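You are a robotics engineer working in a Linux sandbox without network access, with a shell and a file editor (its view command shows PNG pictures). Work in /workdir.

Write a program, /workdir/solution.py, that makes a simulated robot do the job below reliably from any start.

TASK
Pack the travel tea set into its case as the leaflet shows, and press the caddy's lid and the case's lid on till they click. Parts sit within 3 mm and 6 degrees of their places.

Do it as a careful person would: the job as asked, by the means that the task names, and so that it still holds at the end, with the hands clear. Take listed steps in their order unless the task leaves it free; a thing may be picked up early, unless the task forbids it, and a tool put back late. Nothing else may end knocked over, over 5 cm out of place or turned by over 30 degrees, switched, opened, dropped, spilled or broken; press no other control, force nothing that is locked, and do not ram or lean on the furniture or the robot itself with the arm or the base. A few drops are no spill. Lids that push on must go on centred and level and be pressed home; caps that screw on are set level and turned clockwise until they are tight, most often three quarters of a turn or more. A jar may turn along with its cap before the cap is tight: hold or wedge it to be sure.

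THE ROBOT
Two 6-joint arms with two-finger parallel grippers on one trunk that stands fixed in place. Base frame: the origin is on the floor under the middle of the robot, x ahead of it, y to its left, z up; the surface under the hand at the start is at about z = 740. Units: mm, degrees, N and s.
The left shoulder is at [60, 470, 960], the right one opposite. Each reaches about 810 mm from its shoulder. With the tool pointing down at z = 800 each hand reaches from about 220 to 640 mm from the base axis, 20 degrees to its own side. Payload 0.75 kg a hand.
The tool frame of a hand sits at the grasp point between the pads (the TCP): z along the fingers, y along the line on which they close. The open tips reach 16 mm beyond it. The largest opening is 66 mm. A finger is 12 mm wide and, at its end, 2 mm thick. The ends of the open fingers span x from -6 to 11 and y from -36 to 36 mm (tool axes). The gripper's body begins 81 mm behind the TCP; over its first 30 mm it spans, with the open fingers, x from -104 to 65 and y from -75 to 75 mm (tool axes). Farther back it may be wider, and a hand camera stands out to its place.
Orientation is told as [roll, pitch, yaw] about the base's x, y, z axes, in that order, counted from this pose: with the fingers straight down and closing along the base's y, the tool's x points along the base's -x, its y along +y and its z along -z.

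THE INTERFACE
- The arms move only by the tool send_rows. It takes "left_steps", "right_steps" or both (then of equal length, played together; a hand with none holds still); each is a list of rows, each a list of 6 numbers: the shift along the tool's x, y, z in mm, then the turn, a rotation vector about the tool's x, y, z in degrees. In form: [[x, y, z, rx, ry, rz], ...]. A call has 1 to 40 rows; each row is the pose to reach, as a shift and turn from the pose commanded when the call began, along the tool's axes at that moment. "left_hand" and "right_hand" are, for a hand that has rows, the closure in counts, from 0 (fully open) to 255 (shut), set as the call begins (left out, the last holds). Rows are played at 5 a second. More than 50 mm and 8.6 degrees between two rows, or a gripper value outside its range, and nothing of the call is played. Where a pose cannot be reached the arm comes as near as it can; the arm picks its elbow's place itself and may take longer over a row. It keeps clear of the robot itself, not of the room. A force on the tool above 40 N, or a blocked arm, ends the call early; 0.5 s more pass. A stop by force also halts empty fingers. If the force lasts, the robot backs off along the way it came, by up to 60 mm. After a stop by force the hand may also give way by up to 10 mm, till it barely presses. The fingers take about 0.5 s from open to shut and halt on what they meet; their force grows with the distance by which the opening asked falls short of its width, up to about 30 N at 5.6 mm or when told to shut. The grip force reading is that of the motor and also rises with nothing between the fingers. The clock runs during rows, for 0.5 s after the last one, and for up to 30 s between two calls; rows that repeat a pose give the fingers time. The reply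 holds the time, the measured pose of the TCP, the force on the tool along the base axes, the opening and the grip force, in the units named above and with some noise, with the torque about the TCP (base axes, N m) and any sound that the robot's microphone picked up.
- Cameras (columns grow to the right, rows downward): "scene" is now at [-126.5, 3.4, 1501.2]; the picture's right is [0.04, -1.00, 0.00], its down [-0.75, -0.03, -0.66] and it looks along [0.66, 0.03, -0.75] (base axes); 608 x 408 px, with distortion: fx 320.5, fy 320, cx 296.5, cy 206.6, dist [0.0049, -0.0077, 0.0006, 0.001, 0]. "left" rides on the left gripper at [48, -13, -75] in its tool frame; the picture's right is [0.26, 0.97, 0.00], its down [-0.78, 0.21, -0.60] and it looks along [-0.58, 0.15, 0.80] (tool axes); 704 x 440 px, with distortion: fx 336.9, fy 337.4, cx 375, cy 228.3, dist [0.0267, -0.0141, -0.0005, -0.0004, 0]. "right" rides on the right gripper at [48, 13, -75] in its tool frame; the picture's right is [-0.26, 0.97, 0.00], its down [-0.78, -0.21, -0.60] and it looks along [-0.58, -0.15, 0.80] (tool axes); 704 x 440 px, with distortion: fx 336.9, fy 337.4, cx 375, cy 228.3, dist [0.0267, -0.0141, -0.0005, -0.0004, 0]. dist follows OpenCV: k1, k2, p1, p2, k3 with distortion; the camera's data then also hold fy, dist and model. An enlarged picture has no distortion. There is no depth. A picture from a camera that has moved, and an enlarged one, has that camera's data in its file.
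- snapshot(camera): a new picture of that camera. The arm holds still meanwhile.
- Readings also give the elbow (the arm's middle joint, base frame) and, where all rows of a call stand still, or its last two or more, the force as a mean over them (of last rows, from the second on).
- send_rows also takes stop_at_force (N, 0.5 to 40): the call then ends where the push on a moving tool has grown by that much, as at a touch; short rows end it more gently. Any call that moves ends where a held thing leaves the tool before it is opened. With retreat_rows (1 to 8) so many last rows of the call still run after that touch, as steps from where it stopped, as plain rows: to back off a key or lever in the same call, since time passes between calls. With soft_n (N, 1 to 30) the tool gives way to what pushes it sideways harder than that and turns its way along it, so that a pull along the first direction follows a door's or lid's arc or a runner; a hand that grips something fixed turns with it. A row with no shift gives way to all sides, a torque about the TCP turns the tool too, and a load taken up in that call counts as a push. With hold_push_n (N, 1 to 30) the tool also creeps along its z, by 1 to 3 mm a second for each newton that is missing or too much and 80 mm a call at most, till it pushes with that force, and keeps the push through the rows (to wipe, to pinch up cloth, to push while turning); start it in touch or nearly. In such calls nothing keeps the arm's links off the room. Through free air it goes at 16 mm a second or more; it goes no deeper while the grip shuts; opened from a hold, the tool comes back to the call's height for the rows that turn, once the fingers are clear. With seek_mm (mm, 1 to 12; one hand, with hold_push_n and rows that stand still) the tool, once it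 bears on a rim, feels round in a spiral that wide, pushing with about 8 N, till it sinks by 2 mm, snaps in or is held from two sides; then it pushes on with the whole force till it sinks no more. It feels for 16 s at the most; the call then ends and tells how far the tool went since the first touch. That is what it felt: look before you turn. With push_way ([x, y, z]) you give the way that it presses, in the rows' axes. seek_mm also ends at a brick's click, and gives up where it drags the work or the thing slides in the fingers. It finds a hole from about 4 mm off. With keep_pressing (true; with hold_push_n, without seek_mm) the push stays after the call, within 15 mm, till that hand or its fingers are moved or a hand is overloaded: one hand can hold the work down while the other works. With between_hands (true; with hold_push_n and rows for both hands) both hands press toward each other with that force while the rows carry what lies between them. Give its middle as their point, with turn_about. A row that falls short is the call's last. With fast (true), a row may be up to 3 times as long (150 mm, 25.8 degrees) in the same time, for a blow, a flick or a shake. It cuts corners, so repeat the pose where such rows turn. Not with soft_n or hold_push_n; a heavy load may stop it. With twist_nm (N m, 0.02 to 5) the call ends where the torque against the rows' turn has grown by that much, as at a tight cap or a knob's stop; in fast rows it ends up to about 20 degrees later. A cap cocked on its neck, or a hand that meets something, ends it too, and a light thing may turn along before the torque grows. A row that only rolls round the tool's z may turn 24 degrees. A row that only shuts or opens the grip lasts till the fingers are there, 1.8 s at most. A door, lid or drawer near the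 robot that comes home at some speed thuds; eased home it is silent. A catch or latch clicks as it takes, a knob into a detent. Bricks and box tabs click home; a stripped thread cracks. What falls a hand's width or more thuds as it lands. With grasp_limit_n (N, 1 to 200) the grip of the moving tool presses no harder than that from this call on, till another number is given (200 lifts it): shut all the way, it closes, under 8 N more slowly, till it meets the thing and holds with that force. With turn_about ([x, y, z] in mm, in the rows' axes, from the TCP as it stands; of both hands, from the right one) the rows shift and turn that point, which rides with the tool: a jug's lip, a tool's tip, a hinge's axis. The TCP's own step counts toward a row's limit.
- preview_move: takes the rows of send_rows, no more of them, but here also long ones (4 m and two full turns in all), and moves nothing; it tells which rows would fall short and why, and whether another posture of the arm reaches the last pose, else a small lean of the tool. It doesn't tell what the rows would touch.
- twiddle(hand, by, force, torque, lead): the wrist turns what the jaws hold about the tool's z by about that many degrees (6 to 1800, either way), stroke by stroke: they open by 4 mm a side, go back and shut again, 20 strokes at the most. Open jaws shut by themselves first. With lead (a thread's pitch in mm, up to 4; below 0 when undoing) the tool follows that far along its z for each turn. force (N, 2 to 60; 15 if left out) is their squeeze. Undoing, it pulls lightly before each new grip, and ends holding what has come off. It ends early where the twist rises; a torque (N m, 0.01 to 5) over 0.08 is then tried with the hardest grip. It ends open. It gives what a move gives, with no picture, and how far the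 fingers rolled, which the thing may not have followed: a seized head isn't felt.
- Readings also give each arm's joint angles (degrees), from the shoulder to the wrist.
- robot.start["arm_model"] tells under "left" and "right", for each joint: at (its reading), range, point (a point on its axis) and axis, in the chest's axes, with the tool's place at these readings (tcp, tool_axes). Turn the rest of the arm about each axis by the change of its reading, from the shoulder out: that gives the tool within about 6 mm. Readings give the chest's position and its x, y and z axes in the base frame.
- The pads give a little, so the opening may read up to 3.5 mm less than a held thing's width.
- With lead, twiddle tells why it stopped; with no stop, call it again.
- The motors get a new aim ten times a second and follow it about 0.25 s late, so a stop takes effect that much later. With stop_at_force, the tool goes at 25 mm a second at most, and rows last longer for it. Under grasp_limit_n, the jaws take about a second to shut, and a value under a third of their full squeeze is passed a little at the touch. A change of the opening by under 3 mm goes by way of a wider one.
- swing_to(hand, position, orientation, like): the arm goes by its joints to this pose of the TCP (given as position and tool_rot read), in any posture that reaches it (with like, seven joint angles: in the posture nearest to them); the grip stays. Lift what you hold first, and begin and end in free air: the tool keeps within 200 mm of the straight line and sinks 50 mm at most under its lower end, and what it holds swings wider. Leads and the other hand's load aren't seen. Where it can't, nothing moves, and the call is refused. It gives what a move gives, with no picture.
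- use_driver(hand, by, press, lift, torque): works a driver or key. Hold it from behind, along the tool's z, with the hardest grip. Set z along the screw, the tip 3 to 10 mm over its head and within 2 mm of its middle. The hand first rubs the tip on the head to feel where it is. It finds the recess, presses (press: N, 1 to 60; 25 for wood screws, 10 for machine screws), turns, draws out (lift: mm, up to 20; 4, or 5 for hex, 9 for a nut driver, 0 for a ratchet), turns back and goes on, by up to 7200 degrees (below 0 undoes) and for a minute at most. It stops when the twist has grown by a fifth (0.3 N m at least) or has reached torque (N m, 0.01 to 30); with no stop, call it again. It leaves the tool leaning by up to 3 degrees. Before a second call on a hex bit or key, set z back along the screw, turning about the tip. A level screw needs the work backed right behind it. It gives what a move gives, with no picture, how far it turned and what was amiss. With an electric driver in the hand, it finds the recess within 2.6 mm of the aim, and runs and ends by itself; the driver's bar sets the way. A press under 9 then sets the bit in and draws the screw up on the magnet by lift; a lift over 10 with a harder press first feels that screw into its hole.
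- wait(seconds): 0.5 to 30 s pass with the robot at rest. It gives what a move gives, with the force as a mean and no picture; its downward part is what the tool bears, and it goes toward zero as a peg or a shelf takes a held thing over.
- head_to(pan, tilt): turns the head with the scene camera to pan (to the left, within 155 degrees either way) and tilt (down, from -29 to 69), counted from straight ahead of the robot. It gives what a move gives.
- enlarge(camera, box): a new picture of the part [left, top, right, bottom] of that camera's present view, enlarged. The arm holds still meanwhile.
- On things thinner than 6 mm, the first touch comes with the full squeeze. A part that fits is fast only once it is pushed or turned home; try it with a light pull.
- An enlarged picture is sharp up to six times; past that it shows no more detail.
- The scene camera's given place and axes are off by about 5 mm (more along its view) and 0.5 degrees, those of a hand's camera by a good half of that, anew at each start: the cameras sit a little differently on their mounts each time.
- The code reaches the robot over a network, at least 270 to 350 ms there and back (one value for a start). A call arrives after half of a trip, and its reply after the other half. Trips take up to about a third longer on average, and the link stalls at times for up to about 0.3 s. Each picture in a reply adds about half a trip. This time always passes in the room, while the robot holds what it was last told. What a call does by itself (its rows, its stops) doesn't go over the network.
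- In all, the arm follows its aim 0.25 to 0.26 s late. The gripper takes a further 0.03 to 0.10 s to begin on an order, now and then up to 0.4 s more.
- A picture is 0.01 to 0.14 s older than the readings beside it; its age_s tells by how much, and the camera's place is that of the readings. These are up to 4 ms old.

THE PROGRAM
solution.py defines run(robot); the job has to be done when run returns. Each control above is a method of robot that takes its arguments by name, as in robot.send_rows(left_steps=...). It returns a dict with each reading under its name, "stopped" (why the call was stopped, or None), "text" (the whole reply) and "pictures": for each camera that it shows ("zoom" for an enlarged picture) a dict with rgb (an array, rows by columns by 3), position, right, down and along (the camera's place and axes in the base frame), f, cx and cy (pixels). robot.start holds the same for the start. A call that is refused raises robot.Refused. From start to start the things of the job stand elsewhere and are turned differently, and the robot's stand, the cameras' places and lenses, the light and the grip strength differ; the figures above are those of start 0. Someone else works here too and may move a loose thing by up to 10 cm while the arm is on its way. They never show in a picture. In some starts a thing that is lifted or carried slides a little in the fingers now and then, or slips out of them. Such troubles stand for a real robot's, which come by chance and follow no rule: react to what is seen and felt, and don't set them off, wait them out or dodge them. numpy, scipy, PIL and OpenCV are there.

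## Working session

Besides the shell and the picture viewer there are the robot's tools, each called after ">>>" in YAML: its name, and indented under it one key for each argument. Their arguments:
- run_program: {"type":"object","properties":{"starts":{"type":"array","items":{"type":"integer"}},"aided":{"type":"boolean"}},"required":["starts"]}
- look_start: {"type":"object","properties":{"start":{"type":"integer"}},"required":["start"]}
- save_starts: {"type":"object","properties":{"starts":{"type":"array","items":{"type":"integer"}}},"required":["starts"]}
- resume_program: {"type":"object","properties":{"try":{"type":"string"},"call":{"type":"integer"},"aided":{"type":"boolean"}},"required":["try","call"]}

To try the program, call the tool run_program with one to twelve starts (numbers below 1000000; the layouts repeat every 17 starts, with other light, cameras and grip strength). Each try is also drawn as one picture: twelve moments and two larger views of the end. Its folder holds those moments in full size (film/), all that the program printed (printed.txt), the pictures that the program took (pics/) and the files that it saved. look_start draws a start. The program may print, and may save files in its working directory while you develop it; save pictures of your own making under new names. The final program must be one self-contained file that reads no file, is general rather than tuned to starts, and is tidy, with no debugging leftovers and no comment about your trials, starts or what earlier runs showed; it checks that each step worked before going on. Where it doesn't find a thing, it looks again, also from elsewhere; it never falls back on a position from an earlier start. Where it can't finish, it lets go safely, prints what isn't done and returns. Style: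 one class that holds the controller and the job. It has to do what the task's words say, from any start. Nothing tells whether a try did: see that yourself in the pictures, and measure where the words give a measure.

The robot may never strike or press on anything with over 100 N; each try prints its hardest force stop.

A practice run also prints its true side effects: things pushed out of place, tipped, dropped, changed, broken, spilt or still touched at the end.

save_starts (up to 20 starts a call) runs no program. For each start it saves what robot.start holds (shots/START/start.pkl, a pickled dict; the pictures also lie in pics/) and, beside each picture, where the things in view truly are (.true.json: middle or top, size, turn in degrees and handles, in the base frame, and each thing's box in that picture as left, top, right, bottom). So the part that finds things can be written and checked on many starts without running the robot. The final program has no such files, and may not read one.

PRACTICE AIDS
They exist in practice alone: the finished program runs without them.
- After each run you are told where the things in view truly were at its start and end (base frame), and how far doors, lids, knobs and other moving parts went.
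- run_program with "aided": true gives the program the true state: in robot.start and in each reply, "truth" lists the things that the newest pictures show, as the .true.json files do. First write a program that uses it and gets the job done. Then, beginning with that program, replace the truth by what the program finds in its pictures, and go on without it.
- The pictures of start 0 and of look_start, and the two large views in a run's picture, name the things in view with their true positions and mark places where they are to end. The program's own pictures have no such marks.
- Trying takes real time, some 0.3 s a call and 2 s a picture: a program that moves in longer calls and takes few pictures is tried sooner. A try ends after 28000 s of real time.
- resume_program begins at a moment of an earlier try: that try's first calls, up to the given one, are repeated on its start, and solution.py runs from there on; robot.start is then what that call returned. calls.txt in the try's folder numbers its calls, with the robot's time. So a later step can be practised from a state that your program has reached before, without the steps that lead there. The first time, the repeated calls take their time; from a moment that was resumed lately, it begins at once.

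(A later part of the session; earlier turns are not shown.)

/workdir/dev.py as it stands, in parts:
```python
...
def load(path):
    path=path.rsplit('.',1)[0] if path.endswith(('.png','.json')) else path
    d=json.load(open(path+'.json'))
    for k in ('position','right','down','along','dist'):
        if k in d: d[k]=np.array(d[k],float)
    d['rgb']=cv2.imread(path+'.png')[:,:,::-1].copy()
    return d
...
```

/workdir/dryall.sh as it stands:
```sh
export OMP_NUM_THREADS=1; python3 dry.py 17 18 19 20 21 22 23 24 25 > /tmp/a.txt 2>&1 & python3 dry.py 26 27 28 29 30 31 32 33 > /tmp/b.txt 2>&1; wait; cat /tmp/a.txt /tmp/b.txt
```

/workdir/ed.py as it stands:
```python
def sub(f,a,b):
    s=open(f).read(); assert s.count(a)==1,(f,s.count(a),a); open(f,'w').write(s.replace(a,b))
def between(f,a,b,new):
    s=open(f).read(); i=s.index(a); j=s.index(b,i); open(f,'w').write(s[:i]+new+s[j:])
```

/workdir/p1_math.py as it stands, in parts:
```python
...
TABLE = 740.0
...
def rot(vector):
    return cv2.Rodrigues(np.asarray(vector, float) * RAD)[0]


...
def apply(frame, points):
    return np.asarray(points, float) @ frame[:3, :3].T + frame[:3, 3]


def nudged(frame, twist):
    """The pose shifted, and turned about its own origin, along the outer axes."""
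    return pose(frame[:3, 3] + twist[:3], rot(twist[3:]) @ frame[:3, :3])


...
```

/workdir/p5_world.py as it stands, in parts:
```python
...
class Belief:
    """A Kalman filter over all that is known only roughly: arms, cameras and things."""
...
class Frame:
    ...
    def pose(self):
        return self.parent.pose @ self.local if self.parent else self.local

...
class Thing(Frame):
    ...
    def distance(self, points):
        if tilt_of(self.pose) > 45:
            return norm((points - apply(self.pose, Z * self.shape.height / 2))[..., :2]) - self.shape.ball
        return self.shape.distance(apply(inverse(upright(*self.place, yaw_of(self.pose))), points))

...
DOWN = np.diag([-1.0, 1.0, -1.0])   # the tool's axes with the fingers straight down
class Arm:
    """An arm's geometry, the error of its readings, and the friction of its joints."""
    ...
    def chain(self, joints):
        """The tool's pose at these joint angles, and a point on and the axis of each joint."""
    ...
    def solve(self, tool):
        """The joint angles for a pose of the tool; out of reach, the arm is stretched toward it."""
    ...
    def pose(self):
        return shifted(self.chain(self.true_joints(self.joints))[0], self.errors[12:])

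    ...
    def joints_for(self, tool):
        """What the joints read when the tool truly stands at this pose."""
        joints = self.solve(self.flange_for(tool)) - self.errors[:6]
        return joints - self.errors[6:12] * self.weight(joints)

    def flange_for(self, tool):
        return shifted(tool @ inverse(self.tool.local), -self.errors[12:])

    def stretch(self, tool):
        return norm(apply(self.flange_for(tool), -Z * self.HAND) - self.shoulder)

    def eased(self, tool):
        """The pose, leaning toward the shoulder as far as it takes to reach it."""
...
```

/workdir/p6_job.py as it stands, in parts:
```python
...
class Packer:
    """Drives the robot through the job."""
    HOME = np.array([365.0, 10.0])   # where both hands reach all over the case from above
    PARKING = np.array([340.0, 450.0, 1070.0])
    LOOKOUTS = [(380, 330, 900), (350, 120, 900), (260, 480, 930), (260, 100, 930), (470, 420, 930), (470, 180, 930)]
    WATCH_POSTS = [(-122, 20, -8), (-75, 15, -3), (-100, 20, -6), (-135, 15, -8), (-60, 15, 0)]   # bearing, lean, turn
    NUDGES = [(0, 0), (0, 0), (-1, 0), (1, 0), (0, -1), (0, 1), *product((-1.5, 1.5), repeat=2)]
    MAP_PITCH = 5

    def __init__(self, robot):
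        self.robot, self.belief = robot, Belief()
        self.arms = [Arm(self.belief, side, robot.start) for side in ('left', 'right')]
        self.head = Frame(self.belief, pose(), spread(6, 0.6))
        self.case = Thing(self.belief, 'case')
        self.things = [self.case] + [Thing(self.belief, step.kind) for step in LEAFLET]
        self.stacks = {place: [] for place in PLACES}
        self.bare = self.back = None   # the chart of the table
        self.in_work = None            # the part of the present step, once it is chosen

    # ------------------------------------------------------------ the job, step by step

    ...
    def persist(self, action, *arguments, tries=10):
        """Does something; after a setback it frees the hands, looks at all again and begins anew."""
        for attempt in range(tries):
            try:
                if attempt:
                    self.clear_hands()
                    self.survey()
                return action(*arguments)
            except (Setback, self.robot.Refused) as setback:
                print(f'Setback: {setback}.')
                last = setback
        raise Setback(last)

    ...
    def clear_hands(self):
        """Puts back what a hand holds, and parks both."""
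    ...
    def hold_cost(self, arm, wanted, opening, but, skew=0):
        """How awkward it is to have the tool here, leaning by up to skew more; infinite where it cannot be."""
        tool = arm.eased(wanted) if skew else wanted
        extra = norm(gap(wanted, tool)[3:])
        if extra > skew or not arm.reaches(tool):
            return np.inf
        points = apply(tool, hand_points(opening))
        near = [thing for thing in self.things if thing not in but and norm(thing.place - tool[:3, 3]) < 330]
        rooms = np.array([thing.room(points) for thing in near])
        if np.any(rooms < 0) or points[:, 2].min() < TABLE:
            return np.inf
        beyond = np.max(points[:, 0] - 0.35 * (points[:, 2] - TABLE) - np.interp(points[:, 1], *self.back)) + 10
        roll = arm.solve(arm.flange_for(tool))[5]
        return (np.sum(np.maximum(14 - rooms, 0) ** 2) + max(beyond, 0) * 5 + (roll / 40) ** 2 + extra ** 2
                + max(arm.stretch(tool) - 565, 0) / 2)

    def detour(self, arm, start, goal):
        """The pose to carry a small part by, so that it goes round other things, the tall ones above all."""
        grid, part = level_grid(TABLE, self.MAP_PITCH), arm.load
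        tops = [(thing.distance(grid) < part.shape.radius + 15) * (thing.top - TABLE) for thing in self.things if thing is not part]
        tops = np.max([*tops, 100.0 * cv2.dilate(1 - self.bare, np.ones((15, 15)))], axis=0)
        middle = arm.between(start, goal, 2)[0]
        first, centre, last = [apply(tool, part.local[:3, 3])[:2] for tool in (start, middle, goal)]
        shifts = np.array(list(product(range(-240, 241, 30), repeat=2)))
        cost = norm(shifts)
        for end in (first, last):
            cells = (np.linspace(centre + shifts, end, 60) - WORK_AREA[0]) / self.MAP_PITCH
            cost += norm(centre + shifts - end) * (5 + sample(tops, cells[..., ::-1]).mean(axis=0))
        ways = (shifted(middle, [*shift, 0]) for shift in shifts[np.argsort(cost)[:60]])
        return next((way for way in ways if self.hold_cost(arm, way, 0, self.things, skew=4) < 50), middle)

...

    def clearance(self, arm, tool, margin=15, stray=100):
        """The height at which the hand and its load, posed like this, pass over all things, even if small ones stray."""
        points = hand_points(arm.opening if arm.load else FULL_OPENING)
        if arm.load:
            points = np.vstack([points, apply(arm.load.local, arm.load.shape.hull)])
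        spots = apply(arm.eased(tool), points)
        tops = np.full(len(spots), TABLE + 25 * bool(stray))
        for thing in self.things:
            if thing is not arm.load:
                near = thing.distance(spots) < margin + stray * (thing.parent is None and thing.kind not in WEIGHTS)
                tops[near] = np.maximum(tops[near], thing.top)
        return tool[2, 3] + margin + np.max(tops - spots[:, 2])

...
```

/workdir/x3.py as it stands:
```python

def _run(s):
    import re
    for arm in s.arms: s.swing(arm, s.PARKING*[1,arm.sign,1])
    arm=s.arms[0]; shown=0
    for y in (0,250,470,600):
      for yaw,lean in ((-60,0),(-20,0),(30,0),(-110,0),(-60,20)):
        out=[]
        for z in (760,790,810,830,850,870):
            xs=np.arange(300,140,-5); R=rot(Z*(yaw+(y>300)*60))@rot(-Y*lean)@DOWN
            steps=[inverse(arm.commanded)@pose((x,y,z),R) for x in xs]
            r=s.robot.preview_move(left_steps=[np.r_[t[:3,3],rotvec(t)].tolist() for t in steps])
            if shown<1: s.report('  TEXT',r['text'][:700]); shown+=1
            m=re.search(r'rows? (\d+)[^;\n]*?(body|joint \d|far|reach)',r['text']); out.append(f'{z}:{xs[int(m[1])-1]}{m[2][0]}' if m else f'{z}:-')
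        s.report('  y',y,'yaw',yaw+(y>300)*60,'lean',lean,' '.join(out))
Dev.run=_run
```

```bash
cd /workdir; python3 - <<'E'
from ed import *
f='p5_world.py'
sub(f,'''    def flange_for(self, tool):''','''    def as_read(self, tool):
        return self.chain(self.joints_for(tool))[0] @ self.TIPS

    def flange_for(self, tool):''')
f='p6_job.py'
sub(f,'''    MAP_PITCH = 5
''','''    ROLLS = [0, 0, 70, -70, 0, 120, -120]   # the wrist's favoured roll, so that a retry goes about it another way
    TRUNK_FRONT, TRUNK_TOP = 190, 845       # as the arms' readings go
    MAP_PITCH = 5
''')
sub(f,'''        self.in_work = None            # the part of the present step, once it is chosen
''','''        self.in_work = None            # the part of the present step, once it is chosen
        self.roll = 0
''')
sub(f,'''        for attempt in range(tries):
            try:
                if attempt:
                    self.clear_hands()''','''        for attempt in range(tries):
            self.roll = self.ROLLS[attempt % len(self.ROLLS)]
            try:
                if attempt:
                    self.clear_hands()''')
sub(f,'''        roll = arm.solve(arm.flange_for(tool))[5]
        return (np.sum(np.maximum(14 - rooms, 0) ** 2) + max(beyond, 0) * 5 + (roll / 40) ** 2 + extra ** 2
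                + max(arm.stretch(tool) - 565, 0) / 2)
''','''        cramped = self.TRUNK_FRONT - apply(arm.as_read(tool), points)[points[:, 2] < self.TRUNK_TOP - 15, 0].min(initial=np.inf)
        roll = arm.solve(arm.flange_for(tool))[5] - self.roll
        return (np.sum(np.maximum(14 - rooms, 0) ** 2) + max(beyond, cramped, 0) * 5 + (roll / 40) ** 2 + extra ** 2
                + max(arm.stretch(tool) - 565, 0) / 2)
''')
sub(f,'''        tops = np.full(len(spots), TABLE + 25 * bool(stray))
''','''        over_trunk = apply(arm.as_read(arm.eased(tool)), points)[:, 0] < self.TRUNK_FRONT
        tops = np.where(over_trunk, self.TRUNK_TOP, TABLE + 25 * bool(stray))
''')
sub(f,'''        tops = [(thing.distance(grid) < part.shape.radius + 15) * (thing.top - TABLE) for thing in self.things if thing is not part]
        tops = np.max([*tops, 100.0 * cv2.dilate(1 - self.bare, np.ones((15, 15)))], axis=0)
''','''        tops = 100.0 * cv2.dilate(1 - self.bare, np.ones((19, 19)), borderValue=1)
        for thing in self.things:
            if thing is not part:
                tops = np.maximum(tops, (thing.distance(grid) < part.shape.radius + 15) * (thing.top - TABLE))
''')
E
python3 - <<'E'
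import re
s=open('/workdir/p6_job.py').read(); i=s.index('    def clearance'); print(s[i:i+1100])
E
awk 'length>130{print FILENAME": "FNR}' p[0-9]_*.py; bash dryall.sh | cut -c1-330
```

```text
    def clearance(self, arm, tool, margin=15, stray=100):
        """The height at which the hand and its load, posed like this, pass over all things, even if small ones stray."""
        points = hand_points(arm.opening if arm.load else FULL_OPENING)
        if arm.load:
            points = np.vstack([points, apply(arm.load.local, arm.load.shape.hull)])
        spots = apply(arm.eased(tool), points)
        over_trunk = apply(arm.as_read(arm.eased(tool)), points)[:, 0] < self.TRUNK_FRONT
        tops = np.where(over_trunk, self.TRUNK_TOP, TABLE + 25 * bool(stray))
        for thing in self.things:
            if thing is not arm.load:
                near = thing.distance(spots) < margin + stray * (thing.parent is None and thing.kind not in WEIGHTS)
                tops[near] = np.maximum(tops[near], thing.top)
        return tool[2, 3] + margin + np.max(tops - spots[:, 2])

    def travel(self, arm, goal, speed=190, alone=True):
        """Goes up, over all that stands in the way, and down to the goal; as a rule the other arm makes room."""
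        if alone and goal[2, 3] < self.P
17 788s cpu 20 tealid:r0>475,-410 cup:l0>500,185 per:l0>390,185 cas:r5 pit:r5 tea:r10 str:r10 tealid:r15 cup:l5 cup:l15 cup:l25>540,215 cup:l5 cup:l15 cup:l5 cup:l15 cad:l15 cadlid:l15 sco:r10 per:l20(106) caslid:r5
18 770s cpu 18 pit:r0>460,-335 sco:l20(55)>615,585 tealid:l0>560,415 cas:l5 pit:r0 tea:r0 str:r0 tealid:l10 cup:l0 cup:l0 cup:l0 cup:l0 cup:l5 cup:l0 cad:l0 cadlid:l0 sco:l25>595,575 sco:l25 per:l0(150) caslid:r10
19 802s cpu 20 sco:r15>510,-430 tealid:r0>465,-360 cas:l15 pit:r5 tea:r10 str:r10 tealid:r15 caslid:r5>470,-295 cup:r40>490,-130 cup:r5 cup:l15 cup:l5 cup:l15 cup:l5 cup:l15 cad:l15 cadlid:l15 sco:r10(305) per:l20(108) caslid:r5
20 734s cpu 17 tealid:r0>380,-200 cadlid:l0>585,485 cas:r5 pit:r5 tea:r10 str:r10 tealid:r15 cup:l5 cup:l15 cup:l5 cup:l15 cup:l5 cup:l15 cad:l15 cadlid:l15 sco:l0 per:l20(106) caslid:r10~4(500)
21 852s cpu 22 tealid:r0>360,-205 sco:l20(75)>600,585 pit:r0>600,-395 cas:l15 pit:r5 tea:r10 str:r10 tealid:r15 cup:l5 cup:l45(57)>425,200 cup:l15 cup:l5 cup:l15 cup:l5 cup:l15 cad:l15 cadlid:l15 sco:l25>590,580 sco:l25 per:l0(150) caslid:r15
22 841s cpu 26 cad:l0>445,250 sco:l15(106)>475,500 tealid:r0>415,-235 cup:l0>450,335 cup:l5>480,420 cas:r5 pit:r5 tea:r10 str:r10 tealid:r15 cup:l5 cup:l15 cup:l5 cup:l15 cup:l5 cup:l15 cad:l15 cadlid:l15 sco:l15(136) per:l0(150) caslid:r5
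23 764s cpu 19 sco:l20>490,515 tealid:r0>475,-170 cad:l0>400,205 cas:l15 pit:r5 tea:r10 str:r10 tealid:r15 cup:l5 cup:l15 cup:l5 cup:l15 cup:l5 cup:l15 cad:l15 cadlid:l15 sco:l20 per:l20(109) caslid:r5
24 868s cpu 19 cad:r0>370,-195 cup:l0>465,235 sco:r20>500,-490 tealid:r0>610,-500 cup:l0>380,205 cas:r15~1 pit:r5 tea:r10 str:r10 tealid:r15 cup:l5 cup:l15 cup:l5 cup:l15 cup:l5 cup:l15 cad:r0 cadlid:l15 sco:r20 per:l0(150) caslid:r5
25 723s cpu 14 tealid:l0>570,325 cup:r0>525,-320 cas:l0 pit:r0 tea:r0 str:r0 tealid:l10 cup:l0 cup:l0 cup:l0 cup:r10 cup:l5 cup:l0 cad:l0 cadlid:l0 sco:l15 per:l0(150) caslid:r15
26 844s cpu 20 cadlid:l0>355,185 pit:r0>460,-265 tealid:r5>555,-250 cup:l0>505,160 cas:r0 pit:r5 tea:r10 str:r10 tealid:r15 cup:l5 cup:l15 cup:r45>515,-170 cup:r5 cup:l15 cup:l5 cup:l15 cad:l15 cadlid:l15 sco:l0(37) per:l0(149) caslid:r5
27 804s cpu 15 cup:l0>555,260 cad:r0>495,-180 tealid:r0>575,-485 cup:l0>530,425 cas:l10~3 pit:r0 tea:r0 str:r0 tealid:r0 cup:l0 cup:l0 cup:l0 cup:l0 cup:l0 cup:l0 cad:r25 cadlid:l0 sco:l5~6(59)>555,245 sco:l15 per:l0(150) caslid:r10
28 794s cpu 19 cup:l0>450,320 pit:r0>465,-180 cad:l0>510,250 sco:l20>550,505 cas:r5 pit:r5 tea:r10 str:r10 tealid:r15 cup:l5 cup:l15 cup:l5 cup:l15 cup:l5 cup:l15 cad:l15 cadlid:l15 sco:l20 per:l0(149) caslid:r10~2
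29 780s cpu 14 cadlid:l0>585,325 sco:l20>550,510 tealid:r0>435,-180 cup:l0>465,570 cas:l10~1 pit:r0 tea:r0 str:r0 tealid:r0 cup:l0 cup:l0 cup:l0 cup:l0 cup:l5 cup:l0 cad:l0 cadlid:l0 sco:l20 per:l0(150) caslid:r10
30 752s cpu 13 tea:r0>470,-180 tealid:l0>480,370 sco:r5>360,-185 cas:l5 pit:r0 tea:r0 str:r0 tealid:l10 cup:l0 cup:l0 cup:l0 cup:l0 cup:l0 cup:l0 cad:l0 cadlid:l0 sco:r0(34) per:l0(150) caslid:r5
31 769s cpu 16 tealid:l0>460,255 pit:r0>485,-340 cup:l0>560,255 cas:l15 pit:r5 tea:r10 str:r10 tealid:l0 cup:l5 cup:l15 cup:l5 cup:l15 cup:l5 cup:l15 cad:l15 cadlid:l15 sco:l5 per:l0(150) caslid:r15
32 774s cpu 18 per:l0>380,205 tealid:r0>380,-220 cup:l0>520,420 cas:r10~1 pit:r15 tea:r15 str:r20 tealid:r20 cup:l0 cup:l15 cup:l0 cup:l10 cup:l0 cup:l10 cad:l0 cadlid:l0 sco:l0 per:l20(107) caslid:r10
33 782s cpu 18 tealid:r0>450,-200 sco:l15>475,480 cup:r0>520,-255 cas:r15 pit:r5 tea:r10 str:r10 tealid:r15 cup:l5 cup:l15 cup:r5 cup:l15 cup:l5 cup:l15 cad:l15 cadlid:l15 sco:l15(31) per:l20(106) caslid:r15
```

```bash
cd /workdir && python3 - <<'E'
from ed import *
f='p6_job.py'
sub(f,'''        cramped = self.TRUNK_FRONT - apply(arm.as_read(tool), points)[points[:, 2] < self.TRUNK_TOP - 15, 0].min(initial=np.inf)
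''','''        low = points[points[:, 2] < self.TRUNK_TOP - 15]
        cramped = self.TRUNK_FRONT - (low + arm.misreading(tool))[:, 0].min(initial=np.inf)
''')
sub(f,'''        over_trunk = apply(arm.as_read(arm.eased(tool)), points)[:, 0] < self.TRUNK_FRONT
''','''        over_trunk = (spots + arm.misreading(tool))[:, 0] < self.TRUNK_FRONT
''')
sub('p5_world.py','''    def as_read(self, tool):
        return self.chain(self.joints_for(tool))[0] @ self.TIPS
''','''    def misreading(self, tool):
        """How far from this pose the readings put the tool when it truly stands there."""
        return self.chain(self.joints_for(tool))[0][:3, 3] - self.flange_for(tool)[:3, 3] - self.errors[12:]
''')
E
python3 - <<'E'
from lib import *
# misreading against the direct difference
s=pickle.load(open('/workdir/shots/0/start.pkl','rb')); a=Arm(Belief(),'left',s); a.errors[:]=np.random.default_rng(1).normal(size=15)*2; a.errors[6:12]*=.2; a.tool.local=nudged(a.tool.local,np.r_[3,-2,1,1,2,0.])
T=pose((290,300,760),rot(Z*-40)@DOWN); print(a.misreading(T),(a.chain(a.joints_for(T))[0]@a.TIPS)[:3,3]-T[:3,3])
E
```

```text
[ 14.97 -10.37  12.86] [ 19.2  -11.85  13.79]
```

```bash
cd /workdir && python3 - <<'E'
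from ed import *
f='p6_job.py'
sub('p5_world.py',"        return self.chain(self.joints_for(tool))[0][:3, 3] - self.flange_for(tool)[:3, 3] - self.errors[12:]\n","        return (self.chain(self.joints_for(tool))[0] @ self.TIPS - tool)[:3, 3]\n")
sub(f,'''        spots = apply(arm.eased(tool), points)
''','''        tool = arm.eased(tool)
        spots = apply(tool, points)
''')
E
bash dryall.sh | cut -c1-330
```

```text
17 784s cpu 19 tealid:r0>475,-410 cup:l0>500,185 per:l0>390,185 cas:r5 pit:r5 tea:r10 str:r10 tealid:r15 cup:l5 cup:l15 cup:l25>540,215 cup:l5 cup:l15 cup:l5 cup:l15 cad:l5 cadlid:l5 sco:r10 per:l20(106) caslid:r5
18 741s cpu 13 pit:r0>460,-335 sco:l5>615,585 tealid:l0>560,415 cas:l5 pit:r0 tea:r0 str:r0 tealid:l10 cup:l0 cup:l0 cup:l0 cup:l0 cup:l0 cup:l0 cad:l0 cadlid:l0 sco:l15 per:l0(150) caslid:r10
19 800s cpu 17 sco:r0>510,-430 tealid:l0>475,210 cas:l10 pit:r5 tea:r10 str:r10 tealid:l0 caslid:r5>470,-295 cup:r40>490,-130 cup:r5 cup:l15 cup:l5 cup:l15 cup:l5 cup:l15 cad:l5 cadlid:l10 sco:r0(63) per:l20(108) caslid:r5
20 732s cpu 13 tealid:r0>380,-200 cadlid:l0>585,485 cas:r5 pit:r5 tea:r10 str:r10 tealid:r15 cup:l5 cup:l15 cup:l5 cup:l15 cup:l5 cup:l15 cad:l10 cadlid:l10 sco:l0 per:l20(106) caslid:r10~4(500)
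21 813s cpu 14 tealid:l0>460,585 sco:l0>600,585 pit:r0>355,-180 cas:l10 pit:r5 tea:r10 str:r10 tealid:l0 cup:l5 cup:l45(57)>425,200 cup:l15 cup:l5 cup:l15 cup:l5 cup:l15 cad:l5 cadlid:l10 sco:l0(47) per:l0(149) caslid:r5
22 837s cpu 12 cad:l0>445,250 sco:l0>475,500 tealid:r0>415,-235 cup:l0>450,335 cup:l5>480,420 cas:r0 pit:r5 tea:r10 str:r10 tealid:r15 cup:l5 cup:l15 cup:l5 cup:l15 cup:l5 cup:l15 cad:l5 cadlid:l10 sco:l0 per:l0(149) caslid:r5
23 756s cpu 13 sco:l0>490,515 tealid:r0>475,-170 cad:l0>400,205 cas:l10 pit:r5 tea:r10 str:r10 tealid:r15 cup:l5 cup:l15 cup:l5 cup:l15 cup:l5 cup:l15 cad:l5 cadlid:l5 sco:l0 per:l20(109) caslid:r5
24 850s cpu 16 cad:r0>370,-195 cup:l0>465,235 sco:l0>470,545 tealid:r0>495,-475 cup:l0>380,205 cas:r15~1 pit:r5 tea:r10 str:r10 tealid:r15 cup:l5 cup:l15 cup:l5 cup:l15 cup:l5 cup:l15 cad:r0 cadlid:l10 sco:l0 per:l0(149) caslid:r5
25 696s cpu 13 tealid:l0>570,325 cup:l0>475,430 cas:l0 pit:r0 tea:r0 str:r0 tealid:l10 cup:l0 cup:l0 cup:l0 cup:l0 cup:l0 cup:l0 cad:l0 cadlid:l0 sco:l15 per:l0(150) caslid:r5
26 836s cpu 19 cadlid:l0>355,185 pit:r0>460,-265 tealid:r0>555,-250 cup:l0>505,160 cas:r0 pit:r5 tea:r10 str:r10 tealid:r15 cup:l5 cup:l15 cup:r45>515,-170 cup:r5 cup:l15 cup:l5 cup:l15 cad:l5 cadlid:l10 sco:l0 per:l0(149) caslid:r5
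27 807s cpu 17 cup:l0>555,260 cad:r0>495,-180 tealid:r0>575,-485 cup:l0>530,425 cas:l10~2 pit:r0 tea:r0 str:r0 tealid:r0 cup:l0 cup:l0 cup:l0 cup:l0 cup:l0 cup:l0 cad:r25 cadlid:l0 sco:l5~6(59)>555,245 sco:l15 per:l0(150) caslid:r5
28 792s cpu 17 cup:l0>450,320 pit:r0>465,-180 cad:l0>510,250 sco:l0>475,515 cas:l10 pit:r5 tea:r10 str:r10 tealid:r15 cup:l5 cup:l15 cup:l5 cup:l15 cup:l5 cup:l15 cad:l5 cadlid:l10 sco:l0 per:l0(149) caslid:r10~2
29 771s cpu 14 cadlid:l0>585,325 sco:l0>550,510 tealid:r0>435,-180 cup:l0>465,570 cas:l5 pit:r0 tea:r0 str:r0 tealid:r0 cup:l0 cup:l0 cup:l0 cup:l0 cup:l0 cup:l0 cad:l0 cadlid:l0 sco:l15 per:l0(150) caslid:r10
30 743s cpu 14 tea:r0>470,-180 tealid:l0>480,370 sco:r0>360,-185 cas:l5 pit:r0 tea:r0 str:r0 tealid:l10 cup:l0 cup:l0 cup:l0 cup:l0 cup:l0 cup:l0 cad:l0 cadlid:l0 sco:r0(34) per:l0(150) caslid:r5
31 770s cpu 15 tealid:l0>460,255 pit:r0>485,-340 cup:l0>560,255 cas:l10~3 pit:r5 tea:r10 str:r10 tealid:l0 cup:l5 cup:l15 cup:l5 cup:l15 cup:l5 cup:l15 cad:l10 cadlid:l5 sco:l0 per:l0(149) caslid:r5
32 770s cpu 15 per:l0>380,205 tealid:r0>380,-220 cup:l0>520,420 cas:r5~1 pit:r15 tea:r15 str:r20 tealid:r20 cup:l0 cup:l10 cup:l0 cup:l10 cup:l0 cup:l10 cad:l5 cadlid:l5 sco:l0 per:l20(107) caslid:r5
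33 772s cpu 17 tealid:r0>450,-200 sco:l0>475,480 cup:r0>520,-255 cas:r15 pit:r5 tea:r10 str:r10 tealid:r15 cup:l5 cup:l15 cup:r5 cup:l15 cup:l5 cup:l15 cad:l5 cadlid:l10 sco:l0 per:l20(106) caslid:r5
```

```bash
cd /workdir && ls && wc -l p[0-9]_*.py && cat build.sh
```

```text
__pycache__
bak4
bak5
bak6
bak7
base.py
bias.py
build.sh
calib.py
cl.py
cow.py
d1.txt
d2.txt
dev.py
devwrap.py
dry.py
dryall.sh
drymap.py
e0.py
e1.py
e2.py
e3.py
e3b.py
e4.py
ed.py
exp.py
fake.py
fr.py
fric.pkl
fric.py
fric2.py
fs.py
kin.py
lg.sh
lib.py
mont.py
moves.pkl
o.txt
old_p6.txt
p1_math.py
p2_shapes.py
p3_models.py
p4_vision.py
p5_world.py
p6_job.py
pics
refit.py
res.py
rs.py
runs
shots
show.py
slides.py
slips.py
solution.py
start0
state.tmp
t1.py
t10.py
t11.py
t12.py
t13.py
t14.py
t15.py
t16.py
t17.py
t18.py
t2.py
t3.py
t4.py
t5.py
t6.py
t7.py
t8.py
t9.py
v
x1.py
x2.py
x3.py
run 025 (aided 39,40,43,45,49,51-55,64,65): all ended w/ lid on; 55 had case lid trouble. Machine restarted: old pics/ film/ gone
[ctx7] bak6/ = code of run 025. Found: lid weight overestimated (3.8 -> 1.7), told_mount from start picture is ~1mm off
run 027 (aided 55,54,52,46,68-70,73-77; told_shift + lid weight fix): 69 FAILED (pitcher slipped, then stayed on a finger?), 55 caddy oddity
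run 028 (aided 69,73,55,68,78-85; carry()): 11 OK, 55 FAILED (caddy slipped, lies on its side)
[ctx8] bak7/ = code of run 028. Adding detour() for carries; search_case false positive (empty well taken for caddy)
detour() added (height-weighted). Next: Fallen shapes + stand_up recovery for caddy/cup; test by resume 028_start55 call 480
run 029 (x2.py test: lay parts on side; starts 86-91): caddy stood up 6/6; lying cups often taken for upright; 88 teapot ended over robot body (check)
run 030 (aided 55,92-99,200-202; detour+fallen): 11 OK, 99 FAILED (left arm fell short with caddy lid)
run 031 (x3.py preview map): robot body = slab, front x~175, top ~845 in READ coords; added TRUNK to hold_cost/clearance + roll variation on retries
  110 p1_math.py
  171 p2_shapes.py
   94 p3_models.py
  256 p4_vision.py
  265 p5_world.py
  764 p6_job.py
 1660 total
cd /workdir; cat p[0-9]_*.py > solution.py; if [ "$1" = dev ]; then cat devwrap.py $2 >> solution.py; fi; python3 -m py_compile solution.py && wc -l solution.py
```

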